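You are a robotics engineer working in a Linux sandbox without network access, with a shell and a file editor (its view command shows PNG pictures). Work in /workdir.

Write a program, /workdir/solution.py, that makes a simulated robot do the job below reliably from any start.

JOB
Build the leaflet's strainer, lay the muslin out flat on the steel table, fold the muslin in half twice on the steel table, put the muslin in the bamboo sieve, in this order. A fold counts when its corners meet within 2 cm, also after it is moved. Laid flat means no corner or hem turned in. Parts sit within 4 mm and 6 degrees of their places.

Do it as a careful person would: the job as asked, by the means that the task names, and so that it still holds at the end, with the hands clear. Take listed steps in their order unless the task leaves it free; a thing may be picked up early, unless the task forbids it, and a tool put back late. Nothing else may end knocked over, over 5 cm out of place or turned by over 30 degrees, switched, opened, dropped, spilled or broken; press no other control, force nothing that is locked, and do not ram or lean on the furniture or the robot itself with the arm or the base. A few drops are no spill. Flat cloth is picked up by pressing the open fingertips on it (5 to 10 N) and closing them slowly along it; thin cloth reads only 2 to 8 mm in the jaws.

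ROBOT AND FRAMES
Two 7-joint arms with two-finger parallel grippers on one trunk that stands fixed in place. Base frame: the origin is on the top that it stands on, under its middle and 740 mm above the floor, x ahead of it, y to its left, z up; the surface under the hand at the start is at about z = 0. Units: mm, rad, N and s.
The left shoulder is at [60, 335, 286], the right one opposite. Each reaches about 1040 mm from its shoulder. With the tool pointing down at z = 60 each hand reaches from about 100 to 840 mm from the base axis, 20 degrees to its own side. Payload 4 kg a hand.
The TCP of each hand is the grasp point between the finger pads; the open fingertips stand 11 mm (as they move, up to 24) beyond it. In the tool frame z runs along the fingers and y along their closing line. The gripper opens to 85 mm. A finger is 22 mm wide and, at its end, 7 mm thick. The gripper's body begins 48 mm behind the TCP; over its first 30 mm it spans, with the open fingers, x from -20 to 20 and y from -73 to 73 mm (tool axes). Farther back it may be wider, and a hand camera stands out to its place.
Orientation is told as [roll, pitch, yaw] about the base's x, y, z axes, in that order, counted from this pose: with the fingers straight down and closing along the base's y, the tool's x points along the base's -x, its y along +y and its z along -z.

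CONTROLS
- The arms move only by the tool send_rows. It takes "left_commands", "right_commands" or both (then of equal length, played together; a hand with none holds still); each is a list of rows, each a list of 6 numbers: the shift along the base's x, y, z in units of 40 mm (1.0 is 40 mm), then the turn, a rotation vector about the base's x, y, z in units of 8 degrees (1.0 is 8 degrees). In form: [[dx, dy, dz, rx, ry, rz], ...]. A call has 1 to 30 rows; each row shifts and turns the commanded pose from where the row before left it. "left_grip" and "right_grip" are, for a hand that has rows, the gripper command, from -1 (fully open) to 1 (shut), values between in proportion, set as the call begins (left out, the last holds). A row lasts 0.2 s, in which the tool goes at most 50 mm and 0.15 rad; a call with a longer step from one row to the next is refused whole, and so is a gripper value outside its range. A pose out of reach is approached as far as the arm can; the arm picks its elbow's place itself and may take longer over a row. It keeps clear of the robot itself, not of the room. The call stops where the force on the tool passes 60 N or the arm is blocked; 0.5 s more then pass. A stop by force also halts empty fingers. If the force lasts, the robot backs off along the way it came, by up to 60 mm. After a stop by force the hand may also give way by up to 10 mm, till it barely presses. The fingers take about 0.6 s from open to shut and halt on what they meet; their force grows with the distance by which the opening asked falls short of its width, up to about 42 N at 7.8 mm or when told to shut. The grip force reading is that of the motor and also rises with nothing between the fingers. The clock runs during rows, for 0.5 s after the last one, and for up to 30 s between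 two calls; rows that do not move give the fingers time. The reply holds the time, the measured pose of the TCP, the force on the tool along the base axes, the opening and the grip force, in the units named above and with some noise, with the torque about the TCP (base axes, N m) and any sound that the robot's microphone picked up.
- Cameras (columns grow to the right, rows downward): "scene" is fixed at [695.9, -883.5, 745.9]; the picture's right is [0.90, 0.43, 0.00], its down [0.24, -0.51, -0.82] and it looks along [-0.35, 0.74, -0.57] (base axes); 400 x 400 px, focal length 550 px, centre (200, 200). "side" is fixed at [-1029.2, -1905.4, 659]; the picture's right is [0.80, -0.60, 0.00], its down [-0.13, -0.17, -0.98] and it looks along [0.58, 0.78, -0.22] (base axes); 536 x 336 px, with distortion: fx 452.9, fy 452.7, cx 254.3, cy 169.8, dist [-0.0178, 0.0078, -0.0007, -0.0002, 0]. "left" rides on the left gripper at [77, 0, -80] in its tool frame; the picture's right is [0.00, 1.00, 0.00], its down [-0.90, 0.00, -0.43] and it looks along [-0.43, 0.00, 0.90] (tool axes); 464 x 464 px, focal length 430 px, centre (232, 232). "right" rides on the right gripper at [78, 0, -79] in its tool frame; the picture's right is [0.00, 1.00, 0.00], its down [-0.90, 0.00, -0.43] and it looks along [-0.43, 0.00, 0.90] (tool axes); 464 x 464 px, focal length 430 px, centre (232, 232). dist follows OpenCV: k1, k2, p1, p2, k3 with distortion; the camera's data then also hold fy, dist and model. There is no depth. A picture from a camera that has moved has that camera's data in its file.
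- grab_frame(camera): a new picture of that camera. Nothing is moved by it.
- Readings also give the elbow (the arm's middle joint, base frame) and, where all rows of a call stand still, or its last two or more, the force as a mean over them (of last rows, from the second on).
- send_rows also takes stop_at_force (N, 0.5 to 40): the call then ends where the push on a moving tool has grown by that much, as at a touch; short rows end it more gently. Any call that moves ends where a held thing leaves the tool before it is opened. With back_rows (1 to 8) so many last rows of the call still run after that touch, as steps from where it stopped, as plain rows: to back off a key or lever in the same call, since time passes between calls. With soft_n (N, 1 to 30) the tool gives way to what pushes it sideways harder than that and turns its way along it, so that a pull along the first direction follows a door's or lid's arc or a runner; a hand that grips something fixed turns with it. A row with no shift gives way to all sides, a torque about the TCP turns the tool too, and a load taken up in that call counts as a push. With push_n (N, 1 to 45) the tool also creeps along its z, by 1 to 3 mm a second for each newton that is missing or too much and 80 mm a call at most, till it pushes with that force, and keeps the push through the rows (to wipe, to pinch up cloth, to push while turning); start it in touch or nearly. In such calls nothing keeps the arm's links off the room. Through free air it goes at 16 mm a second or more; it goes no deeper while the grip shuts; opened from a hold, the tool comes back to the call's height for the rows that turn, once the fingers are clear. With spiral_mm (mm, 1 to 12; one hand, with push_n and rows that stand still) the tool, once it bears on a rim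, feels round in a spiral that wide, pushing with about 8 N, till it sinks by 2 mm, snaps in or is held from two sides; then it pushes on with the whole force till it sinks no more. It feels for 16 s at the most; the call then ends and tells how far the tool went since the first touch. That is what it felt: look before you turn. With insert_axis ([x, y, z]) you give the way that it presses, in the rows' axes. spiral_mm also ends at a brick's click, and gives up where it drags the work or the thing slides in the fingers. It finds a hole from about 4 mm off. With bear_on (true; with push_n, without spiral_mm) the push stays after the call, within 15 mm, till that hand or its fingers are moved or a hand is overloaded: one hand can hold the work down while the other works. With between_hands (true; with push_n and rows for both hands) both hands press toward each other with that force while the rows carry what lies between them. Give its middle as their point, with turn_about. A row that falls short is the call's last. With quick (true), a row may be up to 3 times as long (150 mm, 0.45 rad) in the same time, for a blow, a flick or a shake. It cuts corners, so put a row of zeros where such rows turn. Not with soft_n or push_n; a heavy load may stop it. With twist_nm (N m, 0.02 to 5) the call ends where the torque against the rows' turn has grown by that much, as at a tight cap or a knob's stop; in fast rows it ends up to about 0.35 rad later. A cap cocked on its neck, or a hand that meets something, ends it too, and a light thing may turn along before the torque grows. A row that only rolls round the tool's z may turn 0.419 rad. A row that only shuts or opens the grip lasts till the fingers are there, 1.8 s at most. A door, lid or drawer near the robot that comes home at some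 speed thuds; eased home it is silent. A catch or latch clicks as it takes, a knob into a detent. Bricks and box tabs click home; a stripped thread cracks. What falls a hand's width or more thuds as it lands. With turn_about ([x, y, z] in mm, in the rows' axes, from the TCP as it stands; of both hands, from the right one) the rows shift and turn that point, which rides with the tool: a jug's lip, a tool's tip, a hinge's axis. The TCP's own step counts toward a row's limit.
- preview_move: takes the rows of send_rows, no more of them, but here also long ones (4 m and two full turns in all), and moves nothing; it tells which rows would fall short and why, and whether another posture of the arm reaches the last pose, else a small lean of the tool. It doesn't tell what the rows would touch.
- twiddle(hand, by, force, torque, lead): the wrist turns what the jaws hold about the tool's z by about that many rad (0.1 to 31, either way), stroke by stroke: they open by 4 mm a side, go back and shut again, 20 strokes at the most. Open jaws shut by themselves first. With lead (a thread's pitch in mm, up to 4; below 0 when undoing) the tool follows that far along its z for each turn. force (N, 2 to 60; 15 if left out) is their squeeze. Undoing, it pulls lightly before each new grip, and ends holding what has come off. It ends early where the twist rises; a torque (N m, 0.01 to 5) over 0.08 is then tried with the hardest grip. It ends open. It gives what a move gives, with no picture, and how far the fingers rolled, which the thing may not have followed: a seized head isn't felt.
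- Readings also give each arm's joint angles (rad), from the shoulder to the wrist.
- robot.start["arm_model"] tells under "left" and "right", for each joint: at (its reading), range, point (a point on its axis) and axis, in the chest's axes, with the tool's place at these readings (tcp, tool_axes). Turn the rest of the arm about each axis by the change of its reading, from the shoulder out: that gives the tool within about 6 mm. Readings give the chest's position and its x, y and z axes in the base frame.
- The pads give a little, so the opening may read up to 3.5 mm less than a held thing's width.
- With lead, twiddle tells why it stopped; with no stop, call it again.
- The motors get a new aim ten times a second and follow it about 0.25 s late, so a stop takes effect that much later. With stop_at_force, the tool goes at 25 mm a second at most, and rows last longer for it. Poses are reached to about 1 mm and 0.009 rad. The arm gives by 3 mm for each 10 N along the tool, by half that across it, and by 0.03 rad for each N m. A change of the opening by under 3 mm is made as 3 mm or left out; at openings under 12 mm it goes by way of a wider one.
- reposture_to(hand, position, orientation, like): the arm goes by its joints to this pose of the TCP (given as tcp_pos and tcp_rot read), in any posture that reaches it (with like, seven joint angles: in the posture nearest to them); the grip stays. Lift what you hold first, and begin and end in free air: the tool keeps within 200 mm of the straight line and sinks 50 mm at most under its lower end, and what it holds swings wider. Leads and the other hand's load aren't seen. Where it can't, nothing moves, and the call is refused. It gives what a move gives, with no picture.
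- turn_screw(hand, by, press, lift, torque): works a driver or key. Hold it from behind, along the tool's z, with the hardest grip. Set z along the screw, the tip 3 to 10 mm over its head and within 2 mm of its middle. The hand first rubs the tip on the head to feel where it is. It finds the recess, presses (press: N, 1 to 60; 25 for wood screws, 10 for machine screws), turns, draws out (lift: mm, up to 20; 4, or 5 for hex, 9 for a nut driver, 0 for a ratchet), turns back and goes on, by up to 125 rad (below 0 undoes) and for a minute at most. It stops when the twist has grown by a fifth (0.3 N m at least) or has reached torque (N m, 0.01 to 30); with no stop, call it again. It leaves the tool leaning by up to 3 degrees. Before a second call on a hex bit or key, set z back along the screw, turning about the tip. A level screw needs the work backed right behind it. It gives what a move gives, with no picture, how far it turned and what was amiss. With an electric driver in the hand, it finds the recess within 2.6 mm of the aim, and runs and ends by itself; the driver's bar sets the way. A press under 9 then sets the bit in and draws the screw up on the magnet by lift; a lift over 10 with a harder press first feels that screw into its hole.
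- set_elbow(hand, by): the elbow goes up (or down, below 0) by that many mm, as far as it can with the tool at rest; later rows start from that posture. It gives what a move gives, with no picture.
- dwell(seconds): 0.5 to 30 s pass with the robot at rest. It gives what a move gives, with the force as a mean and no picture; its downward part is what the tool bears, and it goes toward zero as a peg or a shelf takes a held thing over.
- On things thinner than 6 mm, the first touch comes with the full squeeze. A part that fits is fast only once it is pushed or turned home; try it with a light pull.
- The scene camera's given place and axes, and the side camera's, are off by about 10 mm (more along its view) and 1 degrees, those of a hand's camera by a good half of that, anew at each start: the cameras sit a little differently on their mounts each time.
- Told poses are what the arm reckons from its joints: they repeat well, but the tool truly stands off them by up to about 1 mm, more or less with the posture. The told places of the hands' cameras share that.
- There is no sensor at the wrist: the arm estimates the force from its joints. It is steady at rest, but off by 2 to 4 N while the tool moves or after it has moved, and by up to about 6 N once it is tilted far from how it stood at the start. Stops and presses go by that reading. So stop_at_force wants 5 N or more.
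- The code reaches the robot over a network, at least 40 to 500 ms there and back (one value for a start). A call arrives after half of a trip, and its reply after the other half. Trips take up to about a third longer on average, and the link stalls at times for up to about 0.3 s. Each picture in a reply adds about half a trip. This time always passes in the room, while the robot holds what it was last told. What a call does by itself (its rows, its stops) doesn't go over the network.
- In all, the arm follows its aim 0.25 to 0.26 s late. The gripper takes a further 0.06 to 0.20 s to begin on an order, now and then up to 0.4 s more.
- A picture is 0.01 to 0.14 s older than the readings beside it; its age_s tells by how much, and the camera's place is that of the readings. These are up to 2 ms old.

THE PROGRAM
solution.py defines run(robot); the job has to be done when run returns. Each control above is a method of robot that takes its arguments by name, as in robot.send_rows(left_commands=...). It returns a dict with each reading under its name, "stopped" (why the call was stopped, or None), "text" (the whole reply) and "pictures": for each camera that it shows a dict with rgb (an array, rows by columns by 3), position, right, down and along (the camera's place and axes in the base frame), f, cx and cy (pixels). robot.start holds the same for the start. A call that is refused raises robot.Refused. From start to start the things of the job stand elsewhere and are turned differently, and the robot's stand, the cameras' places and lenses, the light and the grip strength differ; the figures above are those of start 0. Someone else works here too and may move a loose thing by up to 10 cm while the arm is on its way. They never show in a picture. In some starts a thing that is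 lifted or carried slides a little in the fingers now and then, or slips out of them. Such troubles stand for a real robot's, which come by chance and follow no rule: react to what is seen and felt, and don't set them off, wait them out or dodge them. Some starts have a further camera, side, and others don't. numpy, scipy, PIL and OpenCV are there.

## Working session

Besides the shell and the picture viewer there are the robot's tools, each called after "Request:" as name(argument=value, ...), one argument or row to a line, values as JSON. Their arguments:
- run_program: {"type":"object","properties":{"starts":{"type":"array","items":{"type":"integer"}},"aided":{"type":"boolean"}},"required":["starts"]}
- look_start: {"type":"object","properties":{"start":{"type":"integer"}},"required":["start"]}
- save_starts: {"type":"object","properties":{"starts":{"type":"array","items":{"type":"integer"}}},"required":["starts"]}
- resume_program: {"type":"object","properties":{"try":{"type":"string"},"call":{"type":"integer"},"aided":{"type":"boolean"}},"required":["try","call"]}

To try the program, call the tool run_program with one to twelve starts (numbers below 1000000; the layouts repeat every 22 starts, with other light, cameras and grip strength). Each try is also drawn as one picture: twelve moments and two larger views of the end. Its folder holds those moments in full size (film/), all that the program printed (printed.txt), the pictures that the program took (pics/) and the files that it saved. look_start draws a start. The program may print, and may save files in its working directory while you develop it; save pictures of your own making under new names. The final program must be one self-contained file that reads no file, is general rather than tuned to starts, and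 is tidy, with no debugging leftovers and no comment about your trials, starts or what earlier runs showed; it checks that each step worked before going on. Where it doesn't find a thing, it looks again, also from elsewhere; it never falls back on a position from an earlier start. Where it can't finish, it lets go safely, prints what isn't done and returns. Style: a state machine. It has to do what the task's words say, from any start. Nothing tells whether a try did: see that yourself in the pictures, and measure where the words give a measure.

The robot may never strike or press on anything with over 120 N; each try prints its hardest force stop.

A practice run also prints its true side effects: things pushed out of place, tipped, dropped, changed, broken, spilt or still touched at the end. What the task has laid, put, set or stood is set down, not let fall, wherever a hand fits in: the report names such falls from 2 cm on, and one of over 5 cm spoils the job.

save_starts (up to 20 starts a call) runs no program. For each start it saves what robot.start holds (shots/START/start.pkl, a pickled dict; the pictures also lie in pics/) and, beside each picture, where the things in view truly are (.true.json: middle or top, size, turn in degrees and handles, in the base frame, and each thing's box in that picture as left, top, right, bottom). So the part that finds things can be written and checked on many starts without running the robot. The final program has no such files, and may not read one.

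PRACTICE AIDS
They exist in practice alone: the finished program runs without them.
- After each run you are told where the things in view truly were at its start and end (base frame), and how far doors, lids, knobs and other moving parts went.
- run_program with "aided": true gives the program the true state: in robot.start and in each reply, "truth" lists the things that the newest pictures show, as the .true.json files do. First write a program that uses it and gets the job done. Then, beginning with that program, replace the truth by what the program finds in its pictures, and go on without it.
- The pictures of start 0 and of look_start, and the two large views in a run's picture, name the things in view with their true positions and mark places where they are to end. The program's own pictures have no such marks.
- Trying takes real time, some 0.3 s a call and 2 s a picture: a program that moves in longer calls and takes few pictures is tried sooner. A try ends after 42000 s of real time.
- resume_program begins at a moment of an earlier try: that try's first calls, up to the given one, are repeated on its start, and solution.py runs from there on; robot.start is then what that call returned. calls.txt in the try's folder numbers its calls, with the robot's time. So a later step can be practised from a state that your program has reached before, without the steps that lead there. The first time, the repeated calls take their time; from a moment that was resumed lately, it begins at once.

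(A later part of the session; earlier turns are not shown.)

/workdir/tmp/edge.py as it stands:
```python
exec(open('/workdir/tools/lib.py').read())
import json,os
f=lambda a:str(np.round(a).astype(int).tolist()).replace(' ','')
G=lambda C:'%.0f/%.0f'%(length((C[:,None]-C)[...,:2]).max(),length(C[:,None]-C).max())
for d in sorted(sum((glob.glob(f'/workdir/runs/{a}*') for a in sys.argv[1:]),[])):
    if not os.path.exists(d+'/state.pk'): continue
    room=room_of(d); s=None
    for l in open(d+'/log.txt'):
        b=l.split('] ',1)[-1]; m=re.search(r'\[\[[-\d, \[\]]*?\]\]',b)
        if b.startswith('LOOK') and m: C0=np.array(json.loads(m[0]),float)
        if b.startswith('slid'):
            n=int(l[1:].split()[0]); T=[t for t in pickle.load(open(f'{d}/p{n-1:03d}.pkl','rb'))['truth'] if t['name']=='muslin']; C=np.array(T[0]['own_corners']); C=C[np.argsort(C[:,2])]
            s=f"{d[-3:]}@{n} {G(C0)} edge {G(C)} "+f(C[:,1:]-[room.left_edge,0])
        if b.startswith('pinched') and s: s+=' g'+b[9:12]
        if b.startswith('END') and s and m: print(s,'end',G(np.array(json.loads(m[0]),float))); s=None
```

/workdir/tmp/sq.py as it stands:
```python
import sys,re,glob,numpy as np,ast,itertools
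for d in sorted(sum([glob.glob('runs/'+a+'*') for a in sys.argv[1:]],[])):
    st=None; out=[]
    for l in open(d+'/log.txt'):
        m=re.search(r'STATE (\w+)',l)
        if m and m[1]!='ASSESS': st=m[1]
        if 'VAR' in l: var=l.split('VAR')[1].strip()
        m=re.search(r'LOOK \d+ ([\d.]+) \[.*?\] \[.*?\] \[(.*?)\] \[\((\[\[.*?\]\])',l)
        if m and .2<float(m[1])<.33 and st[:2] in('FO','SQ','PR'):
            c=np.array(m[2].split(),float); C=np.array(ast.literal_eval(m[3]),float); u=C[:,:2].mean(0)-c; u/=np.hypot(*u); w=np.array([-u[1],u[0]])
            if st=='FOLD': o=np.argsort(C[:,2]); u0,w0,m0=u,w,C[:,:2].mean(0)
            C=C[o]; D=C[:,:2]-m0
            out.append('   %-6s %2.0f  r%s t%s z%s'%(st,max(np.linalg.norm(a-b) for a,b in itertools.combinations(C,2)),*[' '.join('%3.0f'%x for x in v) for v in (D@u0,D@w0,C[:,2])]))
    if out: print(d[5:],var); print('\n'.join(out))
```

Request:
run_program(
  starts=[229,238,239,240,241,242,243,244,245,246,247,248],
  aided=true,
)

```text
start 229: the program ran to its end; ended at 706 s after 280 calls; force stops 0; side effects: none; picture: runs/099_start229/film.png
truly, at the start (base frame, mm): sieve batten middle [466.0, 250.0, 13.0], turned -90.0 degrees; sieve batten middle [602.0, 236.0, 13.0], turned 137.0 degrees; bamboo sieve middle [284.0, 208.0, 21.0], turned 72.0 degrees; muslin middle [299.0, -77.0, 16.0], its own corners [[401.0, -110.0, 1.0], [358.0, -21.0, 2.0], [204.0, -40.0, 4.0], [217.0, -161.0, 1.0]], 21% lying open; steel table top [320.0, -55.0, 0.0], turned 90.0 degrees; bamboo sieve top [284.0, 208.0, 4.0], turned -108.0 degrees; strainer leaflet middle [620.0, -114.0, 133.0], turned -93.0 degrees; light switch rocker middle [735.0, 150.0, 453.0], turned to 7.0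 degrees (shut -7.0, open 7.0); blue syrup pan middle [340.0, -370.0, 38.0], turned 0.0 degrees
truly, at the end (base frame, mm): sieve batten middle [339.0, -425.0, 79.0], turned 0.0 degrees; sieve batten middle [340.0, -314.0, 79.0], turned 180.0 degrees; bamboo sieve middle [341.0, -368.0, 104.0], turned 90.0 degrees; muslin middle [349.0, -374.0, 90.0], its own corners [[294.0, -283.0, 91.0], [291.0, -285.0, 94.0], [293.0, -285.0, 102.0], [295.0, -289.0, 102.0]], 25% lying open; steel table top [320.0, -55.0, 0.0], turned 90.0 degrees; bamboo sieve top [341.0, -368.0, 87.0], turned 180.0 degrees; blue syrup pan middle [340.0, -370.0, 38.0], turned 0.0 degrees; light switch rocker middle [735.0, 150.0, 453.0], turned to 7.0 degrees (shut -7.0, open 7.0)
truly, parts that move: light switch rocker turns from -7 (shut) to 7 (open) degrees: 7 at the start, 7 to 7 on the way, 7 at the end
Done.

start 238: the program ran to its end; ended at 912 s after 374 calls; force stops 0; side effects: none; picture: runs/099_start238/film.png
truly, at the start (base frame, mm): sieve batten middle [399.0, 202.0, 13.0], turned -76.0 degrees; sieve batten middle [537.0, 227.0, 13.0], turned -94.0 degrees; bamboo sieve middle [209.0, 152.0, 21.0], turned 5.0 degrees; muslin middle [268.0, -90.0, 17.0], its own corners [[367.0, -131.0, 3.0], [345.0, -59.0, 1.0], [178.0, -75.0, 1.0], [214.0, -183.0, 1.0]], 23% lying open; bamboo sieve top [209.0, 152.0, 4.0], turned -175.0 degrees; strainer leaflet middle [599.0, -168.0, 133.0], turned -94.0 degrees; light switch rocker middle [734.0, 150.0, 453.0], turned to 7.0 degrees (shut -7.0, open 7.0); blue syrup pan middle [340.0, -370.0, 38.0], turned 0.0 degrees
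truly, at the end (base frame, mm): sieve batten middle [340.0, -424.0, 79.0], turned 0.0 degrees; sieve batten middle [340.0, -315.0, 79.0], turned 180.0 degrees; bamboo sieve middle [341.0, -370.0, 104.0], turned 0.0 degrees; muslin middle [338.0, -377.0, 93.0], its own corners [[261.0, -301.0, 93.0], [260.0, -308.0, 93.0], [256.0, -311.0, 94.0], [257.0, -316.0, 97.0]], 25% lying open; steel table top [320.0, -54.0, 0.0], turned 90.0 degrees; bamboo sieve top [341.0, -370.0, 87.0], turned 180.0 degrees; blue syrup pan middle [340.0, -370.0, 38.0], turned 0.0 degrees; strainer leaflet middle [599.0, -168.0, 133.0], turned -94.0 degrees; light switch rocker middle [734.0, 150.0, 453.0], turned to 7.0 degrees (shut -7.0, open 7.0)
truly, parts that move: light switch rocker turns from -7 (shut) to 7 (open) degrees: 7 at the start, 7 to 7 on the way, 7 at the end
ADD_BATTEN: the batten is not between the fingers
Done.

start 239: the program ran to its end; ended at 867 s after 395 calls; force stops 0; side effects: none; picture: runs/099_start239/film.png
truly, at the start (base frame, mm): sieve batten middle [437.0, 232.0, 13.0], turned -98.0 degrees; sieve batten middle [608.0, 234.0, 13.0], turned -107.0 degrees; bamboo sieve middle [257.0, 243.0, 21.0], turned -105.0 degrees; muslin middle [359.0, 0.0, 13.0], its own corners [[474.0, -48.0, 1.0], [431.0, 48.0, 1.0], [294.0, 5.0, 7.0], [302.0, -107.0, 1.0]], 28% lying open; steel table top [320.0, -4.0, 0.0], turned 90.0 degrees; bamboo sieve top [257.0, 243.0, 4.0], turned 75.0 degrees; strainer leaflet middle [587.0, -141.0, 133.0], turned -87.0 degrees; light switch rocker middle [734.0, 200.0, 453.0], turned to 7.0 degrees (shut -7.0, open 7.0); blue syrup pan middle [340.0, -320.0, 38.0], turned 0.0 degrees
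truly, at the end (base frame, mm): sieve batten middle [341.0, -374.0, 79.0], turned 0.0 degrees; sieve batten middle [340.0, -265.0, 79.0], turned -180.0 degrees; bamboo sieve middle [339.0, -321.0, 104.0], turned -90.0 degrees; muslin middle [357.0, -332.0, 92.0], its own corners [[273.0, -248.0, 88.0], [276.0, -251.0, 95.0], [281.0, -251.0, 96.0], [351.0, -305.0, 89.0]], 25% lying open; steel table top [320.0, -4.0, 0.0], turned 90.0 degrees; bamboo sieve top [339.0, -321.0, 87.0], turned 180.0 degrees; blue syrup pan middle [340.0, -320.0, 38.0], turned 0.0 degrees; light switch rocker middle [734.0, 200.0, 453.0], turned to 7.0 degrees (shut -7.0, open 7.0); strainer leaflet middle [587.0, -141.0, 133.0], turned -87.0 degrees
truly, parts that move: light switch rocker turns from -7 (shut) to 7 (open) degrees: 7 at the start, 7 to 7 on the way, 7 at the end
ADD_BATTEN: stopped in row 5 (right hand): the held thing left the tool; the commanded pose is now the measured one
ADD_BATTEN: stopped in row 5 (right hand): the held thing left the tool; the commanded pose is now the measured one
Done.

start 240: the program ran to its end; ended at 799 s after 326 calls; force stops 0; side effects: none; picture: runs/099_start240/film.png
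truly, at the start (base frame, mm): sieve batten middle [379.0, 173.0, 13.0], turned -89.0 degrees; sieve batten middle [500.0, 260.0, 13.0], turned -119.0 degrees; bamboo sieve middle [156.0, 148.0, 21.0], turned 91.0 degrees; muslin middle [295.0, -52.0, 15.0], its own corners [[404.0, -29.0, 12.0], [305.0, 64.0, 10.0], [294.0, -114.0, 29.0], [330.0, -192.0, 1.0]], 24% lying open; steel table top [270.0, -54.0, 0.0], turned 90.0 degrees; bamboo sieve top [156.0, 148.0, 4.0], turned -89.0 degrees; light switch rocker middle [684.0, 150.0, 453.0], turned to 7.0 degrees (shut -7.0, open 7.0); strainer leaflet middle [538.0, -112.0, 133.0], turned -87.0 degrees; blue syrup pan middle [290.0, -370.0, 38.0], turned 0.0 degrees
truly, at the end (base frame, mm): sieve batten middle [290.0, -424.0, 79.0], turned 0.0 degrees; sieve batten middle [290.0, -314.0, 79.0], turned -180.0 degrees; bamboo sieve middle [290.0, -369.0, 104.0], turned 90.0 degrees; muslin middle [284.0, -380.0, 91.0], its own corners [[215.0, -304.0, 92.0], [215.0, -300.0, 91.0], [203.0, -308.0, 90.0], [203.0, -309.0, 92.0]], 26% lying open; steel table top [270.0, -54.0, 0.0], turned 90.0 degrees; bamboo sieve top [290.0, -369.0, 87.0], turned -180.0 degrees; blue syrup pan middle [290.0, -370.0, 38.0], turned 0.0 degrees; light switch rocker middle [684.0, 150.0, 453.0], turned to 7.0 degrees (shut -7.0, open 7.0); strainer leaflet middle [538.0, -112.0, 133.0], turned -87.0 degrees
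truly, parts that move: light switch rocker turns from -7 (shut) to 7 (open) degrees: 7 at the start, 7 to 7 on the way, 7 at the end
Done.

start 241: the program ran to its end; ended at 1091 s after 458 calls; force stops 0; side effects: none; picture: runs/099_start241/film.png
truly, at the start (base frame, mm): sieve batten middle [617.0, 275.0, 13.0], turned -107.0 degrees; sieve batten middle [465.0, 232.0, 13.0], turned -97.0 degrees; bamboo sieve middle [263.0, 221.0, 21.0], turned 10.0 degrees; muslin middle [279.0, -47.0, 15.0], its own corners [[398.0, -53.0, 1.0], [326.0, 3.0, 2.0], [189.0, -74.0, 1.0], [226.0, -156.0, 1.0]], 25% lying open; steel table top [320.0, -4.0, 0.0], turned 90.0 degrees; bamboo sieve top [263.0, 221.0, 4.0], turned -170.0 degrees; strainer leaflet middle [619.0, -98.0, 133.0], turned -88.0 degrees; light switch rocker middle [735.0, 200.0, 453.0], turned to 7.0 degrees (shut -7.0, open 7.0); blue syrup pan middle [340.0, -320.0, 38.0], turned 0.0 degrees
truly, at the end (base frame, mm): sieve batten middle [341.0, -265.0, 79.0], turned -180.0 degrees; sieve batten middle [341.0, -376.0, 79.0], turned 0.0 degrees; bamboo sieve middle [341.0, -319.0, 104.0], turned 0.0 degrees; muslin middle [347.0, -321.0, 91.0], its own corners [[276.0, -241.0, 91.0], [294.0, -265.0, 89.0], [269.0, -243.0, 97.0], [279.0, -248.0, 102.0]], 25% lying open; steel table top [320.0, -4.0, 0.0], turned 90.0 degrees; bamboo sieve top [341.0, -319.0, 87.0], turned 180.0 degrees; blue syrup pan middle [340.0, -320.0, 38.0], turned 0.0 degrees; light switch rocker middle [735.0, 200.0, 453.0], turned to 7.0 degrees (shut -7.0, open 7.0)
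truly, parts that move: light switch rocker turns from -7 (shut) to 7 (open) degrees: 7 at the start, 7 to 7 on the way, 7 at the end
ADD_BATTEN: the batten is not between the fingers
FOLD: stopped in row 4 (right hand): the held thing left the tool; the commanded pose is now the measured one
Done.

start 242: the program ran to its end; ended at 789 s after 347 calls; force stops 0; side effects: none; picture: runs/099_start242/film.png
truly, at the start (base frame, mm): sieve batten middle [520.0, 203.0, 13.0], turned -94.0 degrees; sieve batten middle [342.0, 234.0, 13.0], turned -103.0 degrees; bamboo sieve middle [162.0, 147.0, 21.0], turned 3.0 degrees; muslin middle [270.0, -79.0, 14.0], its own corners [[385.0, -82.0, 1.0], [323.0, -18.0, 2.0], [193.0, -106.0, 1.0], [182.0, -171.0, 1.0]], 24% lying open; steel table top [320.0, -54.0, 0.0], turned 90.0 degrees; bamboo sieve top [162.0, 147.0, 4.0], turned -177.0 degrees; strainer leaflet middle [612.0, -175.0, 133.0], turned -95.0 degrees; blue syrup pan middle [340.0, -370.0, 38.0], turned 0.0 degrees; light switch rocker middle [734.0, 150.0, 453.0], turned to 7.0 degrees (shut -7.0, open 7.0)
truly, at the end (base frame, mm): sieve batten middle [340.0, -424.0, 79.0], turned 0.0 degrees; sieve batten middle [341.0, -314.0, 79.0], turned 180.0 degrees; bamboo sieve middle [340.0, -369.0, 104.0], turned 0.0 degrees; muslin middle [363.0, 324.0, 4.0], its own corners [[342.0, 422.0, 3.0], [376.0, 424.0, -15.0], [353.0, 434.0, -11.0], [373.0, 417.0, -9.0]], 26% lying open; steel table top [320.0, -54.0, 0.0], turned 90.0 degrees; bamboo sieve top [340.0, -369.0, 87.0], turned 180.0 degrees; blue syrup pan middle [340.0, -369.0, 38.0], turned 0.0 degrees; strainer leaflet middle [612.0, -175.0, 133.0], turned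 -95.0 degrees; light switch rocker middle [734.0, 150.0, 453.0], turned to 7.0 degrees (shut -7.0, open 7.0)
truly, parts that move: light switch rocker turns from -7 (shut) to 7 (open) degrees: 7 at the start, 7 to 7 on the way, 7 at the end
LAY_OUT: the muslin is not between the fingers
STOW: the fingers have not taken all four corners
Done.

start 243: the program ran to its end; ended at 742 s after 300 calls; force stops 0; side effects: none; picture: runs/099_start243/film.png
truly, at the start (base frame, mm): sieve batten middle [402.0, 360.0, 13.0], turned -88.0 degrees; sieve batten middle [502.0, 361.0, 13.0], turned -74.0 degrees; bamboo sieve middle [261.0, 332.0, 21.0], turned 0.0 degrees; muslin middle [304.0, 47.0, 17.0], its own corners [[406.0, 7.0, 1.0], [360.0, 85.0, 2.0], [201.0, 85.0, 1.0], [269.0, -52.0, 1.0]], 20% lying open; steel table top [270.0, 46.0, 0.0], turned 90.0 degrees; bamboo sieve top [261.0, 332.0, 4.0], turned -180.0 degrees; strainer leaflet middle [545.0, -37.0, 133.0], turned -93.0 degrees; light switch rocker middle [684.0, 250.0, 453.0], turned to 7.0 degrees (shut -7.0, open 7.0); blue syrup pan middle [290.0, -270.0, 38.0], turned 0.0 degrees
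truly, at the end (base frame, mm): sieve batten middle [290.0, -215.0, 79.0], turned 0.0 degrees; sieve batten middle [290.0, -325.0, 79.0], turned 0.0 degrees; bamboo sieve middle [290.0, -270.0, 104.0], turned 0.0 degrees; muslin middle [290.0, -278.0, 90.0], its own corners [[213.0, -196.0, 92.0], [220.0, -202.0, 93.0], [216.0, -208.0, 99.0], [218.0, -195.0, 88.0]], 26% lying open; steel table top [270.0, 46.0, 0.0], turned 90.0 degrees; bamboo sieve top [290.0, -270.0, 87.0], turned -180.0 degrees; light switch rocker middle [684.0, 250.0, 453.0], turned to 7.0 degrees (shut -7.0, open 7.0); blue syrup pan middle [290.0, -270.0, 38.0], turned 0.0 degrees
truly, parts that move: light switch rocker turns from -7 (shut) to 7 (open) degrees: 7 at the start, 7 to 7 on the way, 7 at the end
LAY_OUT: stopped in row 3 (left hand): the held thing left the tool; the commanded pose is now the measured one
Done.

start 244: the program ran to its end; ended at 825 s after 307 calls; force stops 0; side effects: none; picture: runs/099_start244/film.png
truly, at the start (base frame, mm): sieve batten middle [411.0, 174.0, 13.0], turned -99.0 degrees; sieve batten middle [571.0, 226.0, 13.0], turned -63.0 degrees; bamboo sieve middle [206.0, 151.0, 21.0], turned -90.0 degrees; muslin middle [327.0, -89.0, 14.0], its own corners [[438.0, -74.0, 1.0], [353.0, -16.0, 1.0], [257.0, -122.0, 2.0], [345.0, -202.0, 2.0]], 23% lying open; bamboo sieve top [206.0, 151.0, 4.0], turned 90.0 degrees; strainer leaflet middle [595.0, -177.0, 133.0], turned -95.0 degrees; light switch rocker middle [734.0, 150.0, 453.0], turned to 7.0 degrees (shut -7.0, open 7.0); blue syrup pan middle [340.0, -370.0, 38.0], turned 0.0 degrees
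truly, at the end (base frame, mm): sieve batten middle [340.0, -425.0, 79.0], turned -180.0 degrees; sieve batten middle [340.0, -315.0, 79.0], turned 0.0 degrees; bamboo sieve middle [340.0, -370.0, 104.0], turned -90.0 degrees; muslin middle [346.0, -371.0, 90.0], its own corners [[276.0, -296.0, 105.0], [274.0, -293.0, 88.0], [261.0, -300.0, 95.0], [297.0, -312.0, 93.0]], 26% lying open; steel table top [320.0, -54.0, 0.0], turned 90.0 degrees; bamboo sieve top [340.0, -370.0, 87.0], turned -180.0 degrees; blue syrup pan middle [340.0, -370.0, 38.0], turned 0.0 degrees; strainer leaflet middle [595.0, -177.0, 133.0], turned -95.0 degrees
truly, parts that move: light switch rocker turns from -7 (shut) to 7 (open) degrees: 7 at the start, 7 to 7 on the way, 7 at the end
Done.

start 245: the program ran to its end; ended at 793 s after 326 calls; force stops 0; side effects: none; picture: runs/099_start245/film.png
truly, at the start (base frame, mm): sieve batten middle [441.0, 201.0, 13.0], turned -97.0 degrees; sieve batten middle [594.0, 263.0, 13.0], turned -97.0 degrees; bamboo sieve middle [253.0, 229.0, 21.0], turned 81.0 degrees; muslin middle [241.0, -55.0, 17.0], its own corners [[346.0, -100.0, 1.0], [317.0, -2.0, 1.0], [139.0, -34.0, 1.0], [206.0, -158.0, 1.0]], 23% lying open; steel table top [320.0, -55.0, 0.0], turned 90.0 degrees; bamboo sieve top [253.0, 229.0, 4.0], turned -99.0 degrees; strainer leaflet middle [590.0, -122.0, 133.0], turned -89.0 degrees; blue syrup pan middle [340.0, -370.0, 38.0], turned 0.0 degrees
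truly, at the end (base frame, mm): sieve batten middle [341.0, -425.0, 79.0], turned 180.0 degrees; sieve batten middle [341.0, -315.0, 79.0], turned 180.0 degrees; bamboo sieve middle [339.0, -369.0, 104.0], turned 90.0 degrees; muslin middle [352.0, -379.0, 91.0], its own corners [[278.0, -307.0, 91.0], [277.0, -311.0, 94.0], [278.0, -298.0, 95.0], [263.0, -316.0, 89.0]], 27% lying open; steel table top [320.0, -55.0, 0.0], turned 90.0 degrees; bamboo sieve top [339.0, -369.0, 87.0], turned -180.0 degrees; blue syrup pan middle [340.0, -370.0, 38.0], turned 0.0 degrees; strainer leaflet middle [590.0, -122.0, 133.0], turned -89.0 degrees
ADD_BATTEN: stopped in row 5 (left hand): the held thing left the tool; the commanded pose is now the measured one
ADD_SIEVE: stopped in row 5 (right hand): the held thing left the tool; the commanded pose is now the measured one
Done.

start 246: the program ran to its end; ended at 688 s after 305 calls; force stops 0; side effects: none; picture: runs/099_start246/film.png
truly, at the start (base frame, mm): sieve batten middle [460.0, 294.0, 13.0], turned -87.0 degrees; sieve batten middle [596.0, 264.0, 13.0], turned -66.0 degrees; bamboo sieve middle [284.0, 243.0, 21.0], turned 165.0 degrees; muslin middle [324.0, -47.0, 14.0], its own corners [[443.0, -45.0, 1.0], [369.0, 4.0, 1.0], [231.0, -73.0, 1.0], [270.0, -164.0, 1.0]], 26% lying open; steel table top [320.0, -4.0, 0.0], turned 90.0 degrees; bamboo sieve top [284.0, 243.0, 4.0], turned -15.0 degrees; strainer leaflet middle [591.0, -132.0, 133.0], turned -88.0 degrees; light switch rocker middle [734.0, 200.0, 453.0], turned to 7.0 degrees (shut -7.0, open 7.0); blue syrup pan middle [340.0, -320.0, 38.0], turned 0.0 degrees
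truly, at the end (base frame, mm): sieve batten middle [340.0, -375.0, 79.0], turned 0.0 degrees; sieve batten middle [340.0, -265.0, 79.0], turned 0.0 degrees; bamboo sieve middle [341.0, -320.0, 104.0], turned -180.0 degrees; muslin middle [345.0, -318.0, 91.0], its own corners [[262.0, -245.0, 90.0], [268.0, -249.0, 99.0], [266.0, -252.0, 98.0], [263.0, -247.0, 89.0]], 26% lying open; steel table top [320.0, -4.0, 0.0], turned 90.0 degrees; bamboo sieve top [341.0, -320.0, 87.0], turned -180.0 degrees; blue syrup pan middle [340.0, -320.0, 38.0], turned 0.0 degrees; light switch rocker middle [734.0, 200.0, 453.0], turned to 7.0 degrees (shut -7.0, open 7.0); strainer leaflet middle [591.0, -132.0, 133.0], turned -88.0 degrees
truly, parts that move: light switch rocker turns from -7 (shut) to 7 (open) degrees: 7 at the start, 7 to 7 on the way, 7 at the end
Done.

start 247: the program ran to its end; ended at 779 s after 327 calls; force stops 0; side effects: none; picture: runs/099_start247/film.png
truly, at the start (base frame, mm): sieve batten middle [433.0, 271.0, 13.0], turned -93.0 degrees; sieve batten middle [573.0, 263.0, 13.0], turned -107.0 degrees; bamboo sieve middle [277.0, 225.0, 21.0], turned 8.0 degrees; muslin middle [345.0, -60.0, 15.0], its own corners [[461.0, -95.0, 3.0], [402.0, -29.0, 1.0], [254.0, -65.0, 1.0], [276.0, -157.0, 1.0]], 25% lying open; steel table top [320.0, -4.0, 0.0], turned 90.0 degrees; bamboo sieve top [277.0, 225.0, 4.0], turned -172.0 degrees; strainer leaflet middle [576.0, -129.0, 133.0], turned -91.0 degrees; light switch rocker middle [735.0, 200.0, 453.0], turned to 7.0 degrees (shut -7.0, open 7.0); blue syrup pan middle [340.0, -320.0, 38.0], turned 0.0 degrees
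truly, at the end (base frame, mm): sieve batten middle [341.0, -375.0, 79.0], turned 0.0 degrees; sieve batten middle [340.0, -265.0, 79.0], turned -180.0 degrees; bamboo sieve middle [341.0, -319.0, 104.0], turned 0.0 degrees; muslin middle [345.0, -327.0, 90.0], its own corners [[284.0, -247.0, 97.0], [302.0, -263.0, 88.0], [271.0, -249.0, 90.0], [276.0, -247.0, 101.0]], 26% lying open; steel table top [320.0, -4.0, 0.0], turned 90.0 degrees; bamboo sieve top [341.0, -319.0, 87.0], turned 180.0 degrees; blue syrup pan middle [340.0, -320.0, 38.0], turned 0.0 degrees; light switch rocker middle [735.0, 200.0, 453.0], turned to 7.0 degrees (shut -7.0, open 7.0); strainer leaflet middle [576.0, -129.0, 133.0], turned -91.0 degrees
truly, parts that move: light switch rocker turns from -7 (shut) to 7 (open) degrees: 7 at the start, 7 to 7 on the way, 7 at the end
Done.

start 248: the program ran to its end; ended at 1000 s after 386 calls; force stops 0; side effects: none; picture: runs/099_start248/film.png
truly, at the start (base frame, mm): sieve batten middle [459.0, 272.0, 13.0], turned -90.0 degrees; sieve batten middle [621.0, 278.0, 13.0], turned -93.0 degrees; bamboo sieve middle [248.0, 205.0, 21.0], turned 9.0 degrees; muslin middle [382.0, -44.0, 13.0], its own corners [[496.0, -64.0, 1.0], [445.0, 15.0, 2.0], [317.0, -115.0, 1.0], [361.0, -145.0, 1.0]], 23% lying open; steel table top [320.0, -4.0, 0.0], turned 90.0 degrees; bamboo sieve top [248.0, 205.0, 4.0], turned -171.0 degrees; strainer leaflet middle [612.0, -137.0, 133.0], turned -88.0 degrees; light switch rocker middle [734.0, 200.0, 453.0], turned to 7.0 degrees (shut -7.0, open 7.0); blue syrup pan middle [340.0, -320.0, 38.0], turned 0.0 degrees
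truly, at the end (base frame, mm): sieve batten middle [340.0, -375.0, 79.0], turned 0.0 degrees; sieve batten middle [339.0, -265.0, 79.0], turned 180.0 degrees; bamboo sieve middle [340.0, -320.0, 104.0], turned 0.0 degrees; muslin middle [348.0, -328.0, 93.0], its own corners [[263.0, -262.0, 91.0], [306.0, -299.0, 90.0], [273.0, -253.0, 95.0], [273.0, -253.0, 97.0]], 25% lying open; steel table top [320.0, -4.0, 0.0], turned 90.0 degrees; bamboo sieve top [340.0, -320.0, 87.0], turned 180.0 degrees; blue syrup pan middle [340.0, -320.0, 38.0], turned 0.0 degrees; light switch rocker middle [734.0, 200.0, 453.0], turned to 7.0 degrees (shut -7.0, open 7.0); strainer leaflet middle [612.0, -137.0, 133.0], turned -88.0 degrees
truly, parts that move: light switch rocker turns from -7 (shut) to 7 (open) degrees: 7 at the start, 7 to 7 on the way, 7 at the end
LAY_OUT: the muslin is not between the fingers
Done.
```

```bash
cd /workdir; python3 tmp/sq.py 099; python3 tmp/edge.py 099; grep -l FORCED runs/099*/log.txt
```

```text
099_start229 {'d': (22, 14)}
   FOLD   17  r  1   0   3  -4 t -1   0   2  -1 z  1   2  11  17
   SQ1    21  r -7  -1  -1  -4 t -2  -3  -3  -2 z  1   6  21  19
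   PRESS  11  r  3   4   4   2 t  3   4   3   8 z  3   4  12  13
   SQ2    12  r -0   3   2  -1 t  4   6   2   6 z  5   6  17  15
   PRESS  10  r  5   7   7   4 t 10  12   9  14 z  2   3  11  11
099_start238 {'d': (22, 14)}
   FOLD   21  r  2   1   1  -4 t-10   2   4   4 z  1   2   9  15
   SQ1    22  r  3   1   4  -5 t -8  -9  -0  -3 z  4  16  18  24
   PRESS  16  r 12   9  11   9 t  0   2   7  12 z  5   6  10  15
   SQ2    23  r  7   7   7   3 t -1   1   7  10 z  3  13  18  23
   PRESS  17  r 13  12  12   9 t  6   8  13  17 z  4   6  11  16
099_start239 {'d': (22, 6)}
   FOLD   50  r 14 -35  10  11 t  1 -10   5   4 z  1   1  11  14
   SQ1    49  r 11 -36   7   8 t -6 -17  -3  -6 z  3   1  15  18
   PRESS  52  r 12 -39   9   6 t -3 -14   2   3 z  1   1   9   9
   SQ2    50  r  9 -39   5   4 t-11 -25 -10 -13 z  2   1  19  22
   PRESS  52  r 18 -33  16  16 t -8 -17  -6  -3 z  1   1   9   8
099_start240 {'d': (16, 6)}
   FOLD   17  r -4   3  -1   2 t -5   7  -8   6 z  1   2   6  10
   SQ1    12  r -6   0  -1   2 t -2   4  -3   6 z  1   1   3   5
   PRESS  14  r  1   7   5   7 t -6   7  -2   7 z  1   2   5   3
   SQ2    12  r -4   2   1   5 t -5   4  -3   4 z  2   1   4   4
   PRESS  15  r  3   9   6   9 t-11   3  -7   2 z  1   2   4   3
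099_start241 {'d': (16, 6)}
   FOLD   35  r  8 -21  13  -0 t -5   1   1   2 z  1   2   7  16
   SQ1    35  r  7 -21  13  -0 t -2   3   4   4 z  6   3  12  16
   PRESS  37  r 11 -18  18   7 t  5   9  12  13 z  6   2   9  17
   SQ2    35  r 11 -16  18   7 t  8  12  15  15 z  6   3  11  18
   PRESS  39  r 17 -13  26  15 t 13  17  23  21 z  5   2   7  16
099_start242 {'d': (22, 14)}
   FOLD   43  r  4  -7  10  -6 t-18 -12   6  24 z  1   1   8   9
   SQ1    40  r -0  -8   4 -12 t-10  -8  10  25 z  1   1  11  15
   PRESS  45  r 10  -2  10  -1 t-10  -6  13  32 z  1   1  10  11
   SQ2    40  r  6  -3   8  -1 t -9  -6  14  29 z  1   1  11   6
   PRESS  35  r 17   6  19   8 t -8  -4  17  26 z  1   1  10   7
099_start243 {'d': (22, 14)}
   FOLD   16  r -3   4   1  -2 t -7  -1   6   2 z  1   3   6  14
   SQ1    17  r -4   0  -3  -4 t -0  -3   1   3 z  1   2   4  17
   PRESS  14  r  1   5   2   1 t  2   4   6  14 z  1   2   3   9
   SQ2    16  r  0   4   1   1 t  8   4   7  13 z  1   1   3  14
   PRESS  15  r  3   7   3   4 t  8  10   9  19 z  1   2   4  11
099_start244 {'d': (22, 14)}
   FOLD   33  r  3  12 -12  -3 t -7  11   2  -5 z  1   2  12  27
   SQ1    31  r  3   8 -21  -3 t -9   8  -3  -4 z  1  10  12  26
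   PRESS  34  r  7  14 -17  10 t -7  10  -3   2 z  1   5   6  16
   SQ2    36  r  4  12 -22   3 t-14  -3 -15  -7 z  1  13  11  22
   PRESS  36  r 10  17 -17  12 t-10   3 -10  -6 z  1   7   7  17
099_start245 {'d': (16, 6)}
   FOLD   33  r  0   1   2  -3 t 21  -3 -12  -6 z  1   4   7   8
   SQ1    22  r -2   0  -1  -5 t 18   5  -2   3 z  1   5  11   9
   PRESS  28  r  7   5   8   5 t 24   4  -3   6 z  1   4   7   6
   SQ2    17  r -1   4   5   3 t 13  10   6   8 z  1   6  15   8
   PRESS  22  r 14  10  14  11 t 27  10   5  14 z  1   4   6   6
099_start246 {'d': (22, 14)}
   FOLD   27  r -1   5  -3  -0 t -7 -14  10  11 z  2   4  12  15
   SQ1    13  r  1   6   1   1 t -2  -5  -2  -1 z  2   2  12  14
   PRESS  15  r  7  13   6   6 t  2   0   5   7 z  1   1  12  12
   SQ2    14  r  7  12   7   7 t  3   4   5   4 z  1   3  13  15
   PRESS  11  r 10  16  11  12 t  8  10  10  14 z  1   1  11  10
099_start247 {'d': (16, 6)}
   FOLD   33  r-21   6   7   8 t -4  14  -8  -2 z  3   3  11  12
   SQ1    35  r-22   5   7   8 t -3   9  -3   2 z  2   1  14  19
   PRESS  37  r-18  13  13  16 t  3  21   9  11 z  1   2  10  11
   SQ2    36  r-16  15  13  13 t  3  19   9  13 z  1   3  16  20
   PRESS  38  r-13  18  16  20 t  5  26  14  17 z  1   1  10  12
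099_start248 {'d': (22, 6)}
   FOLD   51  r 13 -37  14  10 t  3   0  -2  -1 z  3   4   9  17
   SQ1    53  r 11 -42   3   8 t -3  -1  -8 -13 z  7   8  16  16
   PRESS  54  r 20 -34  15  18 t  5   6  -4  -6 z  3   3  13  15
   SQ2    54  r 18 -35   9  16 t  0   3  -8 -14 z  8   7  13  14
   PRESS  58  r 27 -24  25  29 t -1   6 -11 -11 z  3   3  11  18
229@252 11/19 edge 11/19 [[27,-25],[31,-22],[38,-10],[36,-9]] g2.9 end 6/13
238@345 12/25 edge 12/25 [[35,-20],[35,-15],[41,-3],[40,2]] g2.9 end 16/16
239@366 51/51 edge 51/51 [[35,-14],[-12,1],[38,3],[37,3]] g2.7 end 97/97
240@300 14/14 edge 14/14 [[32,-20],[33,-18],[28,-17],[30,-15]] g3.2 end 15/15
241@430 38/38 edge 38/38 [[30,-13],[4,2],[42,3],[33,12]] g2.9 end 33/34
242@330 34/39 edge 34/39 [[24,-16],[17,-9],[33,-8],[22,3]] g1.9 end 34/39
243@271 14/22 edge 14/22 [[28,-20],[34,-19],[31,-13],[37,-3]] g3.3 end 13/17
244@283 32/38 edge 32/38 [[24,-20],[36,-16],[37,3],[7,4]] g2.7 end 38/38
245@301 21/24 edge 21/24 [[25,-12],[25,-2],[29,-1],[26,0]] g2.6 end 23/24
246@276 13/21 edge 13/21 [[25,-25],[33,-24],[37,-8],[36,-7]] g2.7 end 8/12
247@299 36/36 edge 36/36 [[30,-21],[34,-6],[39,-6],[4,-1]] g3.6 end 34/34
248@356 60/60 edge 60/60 [[31,-8],[32,1],[-20,3],[39,5]] g2.7 end 57/57
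runs/099_start242/log.txt
```

```bash
cd /workdir; python3 tools/fs.py 099 | cut -c1-420; for s in 239 241 244 247 248; do echo == $s; grep -B1 "STATE FOLD" runs/099_start$s/log.txt | grep -v "STATE\|^--" | cut -c1-260; grep -A14 "STATE FOLD" runs/099_start$s/log.txt | grep "LOOK\|pinched" | cut -c1-260 | head -4; done
```

```text
== 99_start229 d(2214) r278 .19 LAY@119T .71 LAY@135H .96
   F@151#1 g2.2,2.5 .49<6/8,6/7> x[-2,0,2,-2] tu .48<6/8,6/7>
   F@176#2 g2.9,2.9 .24<7/17> x2,-0 SQ1@193 .23<6/21> x-0,-4 PRESS@207. .24<5/11> x0,-0 rise12,14 SQ2@218 .24<5/12> x1,-3 PRESS@232. .24<5/10> x0,-1 rise11,13
   ST@243 .22<11/19> g2.9 END<6/13> r1507 r1507
== 99_start238 d(2214) !ot between the fingers r319 .2 LAY@144Tq .57 LAY@158Hq .6 LAY@172H .75 LAY@187H .92 sm.. .93 sm.. .93
   F@231#1 g1.7,1.7 .48<7/11,5/6> x[-4,-1,0,-2] tu .48<6/11,6/7>
   F@258#2 g3.6,7.7 P .47<6/12,6/8> x[-6,-4,-4,0]
   F@269#2 g3.6,5.3 .25<16/21> x16,15 SQ1@286 .23<9/22> x0,1 PRESS@301. .24<12/16> x4,3 rise15,17 SQ2@312 .23<12/23> x0,-0 PRESS@325. .24<12/17> x2,2 rise16,18
   ST@336 .22<12/25> g2.9 END<16/16> r1868 r1868
== 99_start239 d(226) !s now the measured one ! r402 .26 LAY@194Tq .75 LAY@209H .94 sm... .96 sm. .96
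   F@251#1 g1.9,4.9 .49<46/47,3/5> x[0,-1,9,1] tu .49<45/46,3/5>
   F@278#2 g8.4,4.9 P .48<46/47,4/5> x[2,-3,-1,-1]
   F@291#2 g2.7,3.2 .25<50/50> x9,11 SQ1@308 .25<49/49> x4,8 PRESS@322. .24<52/52> x6,10 rise9,16 SQ2@333 .24<50/50> x4,4 PRESS@346. .24<52/52> x5,8 rise9,13
   ST@357 .22<51/51> g2.7 END<97/97> r1647 r1647
== 99_start240 d(166) r293 .23 LAY@124Tq .77 LAY@138Hq .84 LAY@156Hq .95
   F@170#1 g2.0,6.8 P .92<305/305,276/276> sm.. .95<306/306,304/304>
   F@195#1 g2.8,2.0 .49<6/9,10/12> x[2,-4,8,4] tu .46<6/10,10/12>
   F@224#2 g4.8,4.0 .26<16/17> x13,16 SQ1@241 .25<11/12> x10,12 PRESS@255. .25<14/14> x12,16 rise6,16 SQ2@266 .25<12/12> x10,14 PRESS@279. .25<15/15> x12,17 rise7,16
   ST@291 .23<14/14> g3.2 END<15/15> RETRIEVE@320 r1675
== 99_start241 d(166) !ot between the fingers r293 .23 LAY@138T .81 LAY@154H .81 LAY@171H .93 sm.... .93 sm.... .93 sm..... .95
   F@270#1 g1.4,5.0 !s now the measured one .86<248/249,288/288> sm..... .94<288/289,298/298>
   F@318#1 g7.9,2.2 P .93<282/282,295/295>
   F@329#1 g2.2,2.2 .47<27/30,14/17> x[-1,0,5,-12] tu .47<28/31,14/17>
   F@354#2 g4.0,4.0 .25<35/35> x6,9 SQ1@372 .24<34/35> x5,6 PRESS@386. .25<36/37> x8,10 rise10,15 SQ2@397 .24<34/35> x5,7 PRESS@410. .25<39/39> x9,11 rise8,15
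   ST@421 .22<38/38> g2.9 END<33/34> r2215 r2215
== 99_start242 d(2214) r261 .21 LAY@119T !ot between the fingers .27 LAY@135T .41 LAY@151T .74 LAY@167H .78 LAY@181Hq .92 sm...... .95
   F@231#1 g1.6,1.6 .5<30/32,16/17> x[2,1,15,4] tu .51<33/33,16/17>
   F@257#2 g3.1,2.8 .26<43/43> x12,14 SQ1@272 .25<37/40> x10,11 PRESS@286. .26<44/45> x13,18 rise10,19 SQ2@297 .25<39/40> x11,16 PRESS@310. .25<35/35> x12,15 rise10,18
   ST@321 .23<34/39> g1.9 !taken all four corners END<34/39> .23<34/39> r1856
== 99_start243 d(2214) r282 .2 LAY@120T !s now the measured one .22 LAY@135T .63 LAY@149H .97
   F@166#1 g2.1,1.5 .49<6/7,2/8> x[0,2,4,4] tu .49<6/7,2/8>
   F@196#2 g4.5,3.9 .25<13/16> x9,13 SQ1@213 .24<7/17> x7,12 PRESS@227. .25<12/14> x8,13 rise6,15 SQ2@238 .24<9/16> x8,11 PRESS@251. .25<11/15> x7,11 rise9,15
   ST@262 .23<14/22> g3.3 END<13/17> r1606 r1620
== 99_start244 d(2214) r283 .22 LAY@117T .83 LAY@133H .88 sm.... .97 sm. .98
   F@182#1 g1.6,5.5 .49<11/17,9/9> x[1,0,8,3] tu .49<10/16,8/8>
   F@207#2 g3.1,3.5 .25<25/33> x8,12 SQ1@224 .24<31/31> x6,8 PRESS@238. .24<34/34> x6,10 rise14,19 SQ2@249 .24<36/36> x3,5 PRESS@262. .24<36/36> x5,6 rise15,17
   ST@273 .22<32/38> g2.7 END<38/38> RETRIEVE@301 r1768
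== 99_start245 d(166) !s now the measured one !s now the measured one r381 .21 LAY@166T .51 LAY@185H .95
   F@201#1 g2.0,2.0 .49<4/5,4/6> x[-3,-6,-1,2] tu .48<4/5,3/5>
   F@226#2 g2.6,2.3 .26<33/33> x16,27 SQ1@243 .26<19/22> x10,17 PRESS@257. .26<28/28> x15,24 rise6,20 SQ2@268 .25<9/17> x8,15 PRESS@281. .26<22/22> x14,24 rise5,20
   ST@292 .24<21/24> g2.6 END<23/24> RETRIEVE@320 r1504
== 99_start246 d(2214) r257 .24 LAY@116T .73 LAY@132H .95 sm.. .95
   F@162#1 g1.5,2.1 .49<13/13,10/10> x[3,-8,10,-4] tu .48<12/13,9/9>
   F@188#2 g3.6,7.5 P .47<12/12,9/9> x[0,-6,-4,-4]
   F@201#2 g3.3,3.3 .25<26/27> x21,25 SQ1@218 .24<6/13> x7,9 PRESS@232. .25<10/15> x10,13 rise8,16 SQ2@243 .24<5/14> x6,8 PRESS@256. .25<7/11> x8,11 rise9,15
   ST@267 .22<13/21> g2.7 END<8/12> r1526 r1526
== 99_start247 d(166) r256 .23 LAY@116T .78 LAY@131Hq .93 sm.... .95 sm.. .9
   F@187#1 g2.0,8.0 P .91<267/267,276/276>
   F@198#1 g2.0,1.6 .48<1/1,26/26> x[-4,-6,3,1] tu .49<2/2,25/25>
   F@223#2 g2.4,4.4 .25<33/33> x6,11 SQ1@240 .25<31/35> x4,7 PRESS@254. .25<36/37> x6,12 rise10,15 SQ2@265 .25<35/36> x5,8 PRESS@278. .25<38/38> x6,11 rise11,15
   ST@289 .22<36/36> g3.6 END<34/34> r1679 r1679
== 99_start248 d(226) r280 .22 LAY@119T !ot between the fingers .23 LAY@137Tq .68 LAY@154T .95 sm.... .96 sm. .77 LAY@206H .94 sm.... .95 sm. .95
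   F@256#1 g2.1,2.1 .49<46/49,5/6> x[-4,-3,-4,2] tu .48<45/48,5/6>
   F@281#2 g2.7,2.7 .24<51/51> x5,7 SQ1@298 .24<53/53> x6,9 PRESS@312. .25<54/54> x12,15 rise16,22 SQ2@323 .25<54/54> x11,14 PRESS@336. .25<56/58> x14,17 rise18,25
   ST@347 .23<60/60> g2.7 END<57/57> r2017 r2033
== 239
[251 t536 r847] LOOK 2 0.96 [312.1 309.8 309.7 304.7] [ 8.8  7.5 31.2  7.2] [309.  252.3] [([[467, 97, 1], [152, 99, 4], [150, 405, 5], [432, 375, 1]], 11.0, 0.96, [280, 284, 306, 315, 393, 442])]
[278 t597 r1042] EXCESS [ 3.1 -2.4  1.6  0.4]
[291 t629 r1120] EXCESS [ 1.7 -3.3 -1.2 -1.3]
[257 t551 r897] pinched [1.9, 4.9] [([ 1.7, -0.5]), ([0. , 2.5])]
[267 t572 r979] LOOK 2 0.49 [313.9 157.  316.9 153.4] [7.3 9.9 8.9 8.2] [399.8 319.8] [([[558, 393, 8], [242, 391, 9], [240, 393, 13], [522, 364, 1]], 13.0, 0.51, [5, 47, 281, 284, 316, 318])]
[278 t597 r1042] LOOK 2 0.49 [315.7 152.1 316.7 155.5] [9.7 8.2 7.8 7.2] [360.  162.5] [([[435, 4, 8], [434, 319, 9], [436, 321, 13], [406, 39, 1]], 13.0, 0.49, [5, 46, 282, 284, 315, 317])]
[285 t617 r1103] pinched [8.4, 4.9] [([ 0.5, -0.7]), ([1.8, 1.1])]
== 241
[270 t667 r1347] LOOK 2 0.95 [320.  311.8 288.1 310. ] [21.4 10.3 11.8  7.4] [293.8 217. ] [([[428, 386, 10], [441, 96, 1], [155, 38, 1], [122, 335, 11]], 11.0, 0.95, [290, 292, 299, 310, 399, 442])]
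[318 t788 r1606] LOOK 2 0.94 [313.  315.1 310.2 287.1] [ 7.3 22.  10.  11.5] [307.6 196.1] [([[433, 372, 9], [462, 85, 1], [176, 12, 1], [130, 306, 11]], 11.0, 0.95, [289, 295, 298, 310, 399, 442])]
[329 t805 r1635] LOOK 2 0.93 [311.2 308.8 310.6 284.1] [ 7.5 22.3 10.4 11. ] [307.9 195.9] [([[438, 366, 9], [459, 85, 1], [176, 15, 1], [133, 307, 11]], 14.0, 0.93, [282, 292, 295, 311, 395, 438])]
[354 t856 r1763] EXCESS [ 1.5 -9.9 -4.4  0.5]
[276 t682 r1389] pinched [1.4, 5.0] [([ 1.9, -1.3]), ([-0.3,  1.4])]
[286 t697 r1415] LOOK 2 0.86 [309.8 275.9 311.4 276.8] [ 9.  21.6 10.5 10.8] [300.5 211.3] [([[431, 372, 10], [458, 125, 1], [186, 27, 1], [125, 308, 11]], 24.0, 0.87, [249, 288, 289, 313, 380, 423])]
[324 t799 r1625] pinched [7.9, 2.2] [([ 1.9, -0.5]), ([0.9, 2. ])]
[329 t805 r1635] LOOK 2 0.93 [311.2 308.8 310.6 284.1] [ 7.5 22.3 10.4 11. ] [307.9 195.9] [([[438, 366, 9], [459, 85, 1], [176, 15, 1], [133, 307, 11]], 14.0, 0.93, [282, 292, 295, 311, 395, 438])]
== 244
[182 t482 r952] LOOK 2 0.98 [315.3 309.  308.5 314.1] [22.2  8.1 10.3  8.3] [280.8 169.2] [([[105, 294, 11], [405, 345, 1], [463, 44, 3], [167, 13, 1]], 11.0, 0.98, [288, 298, 304, 307, 408, 437])]
[207 t544 r1147] EXCESS [ 0.6  2.9  2.  -0.1]
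[188 t499 r1002] pinched [1.6, 5.5] [([ 1.7, -0.5]), ([0.4, 2.3])]
[197 t518 r1087] LOOK 2 0.49 [311.1 153.9 321.8 156.6] [ 8.4  7.3  7.4 17. ] [400.1 271.1] [([[249, 334, 25], [552, 344, 4], [559, 349, 5], [260, 333, 12]], 25.0, 0.49, [9, 17, 292, 300, 304, 311])]
[207 t544 r1147] LOOK 2 0.49 [315.7 156.9 316.  151.9] [ 7.7 21.7  7.3  7.8] [380.1 198.2] [([[441, 351, 25], [458, 50, 4], [463, 44, 5], [440, 341, 12]], 25.0, 0.5, [8, 16, 292, 298, 302, 308])]
[214 t566 r1206] pinched [3.1, 3.5] [([ 1. , -0.4]), ([3.2, 3.2])]
== 247
[187 t453 r889] LOOK 2 0.9 [297.2 303.5 304.5 297.1] [10.3 30.8  9.4 20.7] [314.2 230.4] [([[110, 185, 1], [272, 414, 1], [519, 280, 3], [346, 60, 1]], 12.0, 0.91, [267, 280, 281, 281, 362, 420])]
[198 t475 r945] LOOK 2 0.91 [299.2 305.3 306.4 300.8] [ 9.9 33.8  9.3 21.6] [312.5 232.2] [([[109, 180, 1], [269, 413, 1], [516, 289, 3], [349, 64, 2]], 12.0, 0.92, [267, 276, 280, 283, 358, 421])]
[223 t529 r1107] EXCESS [-3.1  0.7 -1.1  4.8]
[193 t469 r932] pinched [2.0, 8.0] [([ 0.4, -0.2]), ([0.6, 1.4])]
[198 t475 r945] LOOK 2 0.91 [299.2 305.3 306.4 300.8] [ 9.9 33.8  9.3 21.6] [312.5 232.2] [([[109, 180, 1], [269, 413, 1], [516, 289, 3], [349, 64, 2]], 12.0, 0.92, [267, 276, 280, 283, 358, 421])]
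[204 t488 r970] pinched [2.0, 1.6] [([1.9, 0.5]), ([0.6, 1.5])]
[213 t506 r1058] LOOK 2 0.48 [307.4 147.8 316.9 159.3] [ 7.2  7.4 22.   9.9] [397.8 323.7] [([[249, 398, 8], [536, 375, 2], [561, 381, 7], [250, 399, 8]], 16.0, 0.48, [1, 26, 287, 288, 312, 312])]
== 248
[256 t681 r1391] LOOK 2 0.95 [308.9 310.9 312.1 304.4] [ 9.8 30.5  6.9  8.5] [313.4 250.4] [([[451, 413, 9], [441, 134, 3], [183, 80, 1], [149, 387, 11]], 12.0, 0.95, [264, 279, 303, 309, 386, 428])]
[281 t737 r1542] EXCESS [-8.9 -0.9  0.   0.1]
[262 t693 r1411] pinched [2.1, 2.1] [([ 2.5, -0.5]), ([0.4, 1.8])]
[271 t712 r1489] LOOK 2 0.49 [312.5 155.3 311.6 154.9] [9.9 8.4 6.9 9.8] [400.5 319.2] [([[555, 388, 17], [518, 361, 1], [253, 396, 8], [249, 393, 12]], 20.0, 0.49, [6, 49, 267, 271, 302, 306])]
[281 t737 r1542] LOOK 2 0.48 [307.6 155.5 316.  154.6] [13.6 11.   8.5  7.8] [379.2 200.1] [([[457, 51, 18], [428, 85, 1], [454, 350, 8], [451, 354, 12]], 20.0, 0.49, [6, 48, 266, 270, 299, 303])]
[288 t755 r1571] pinched [2.7, 2.7] [([ 1.6, -1.5]), ([3.4, 2.5])]
```

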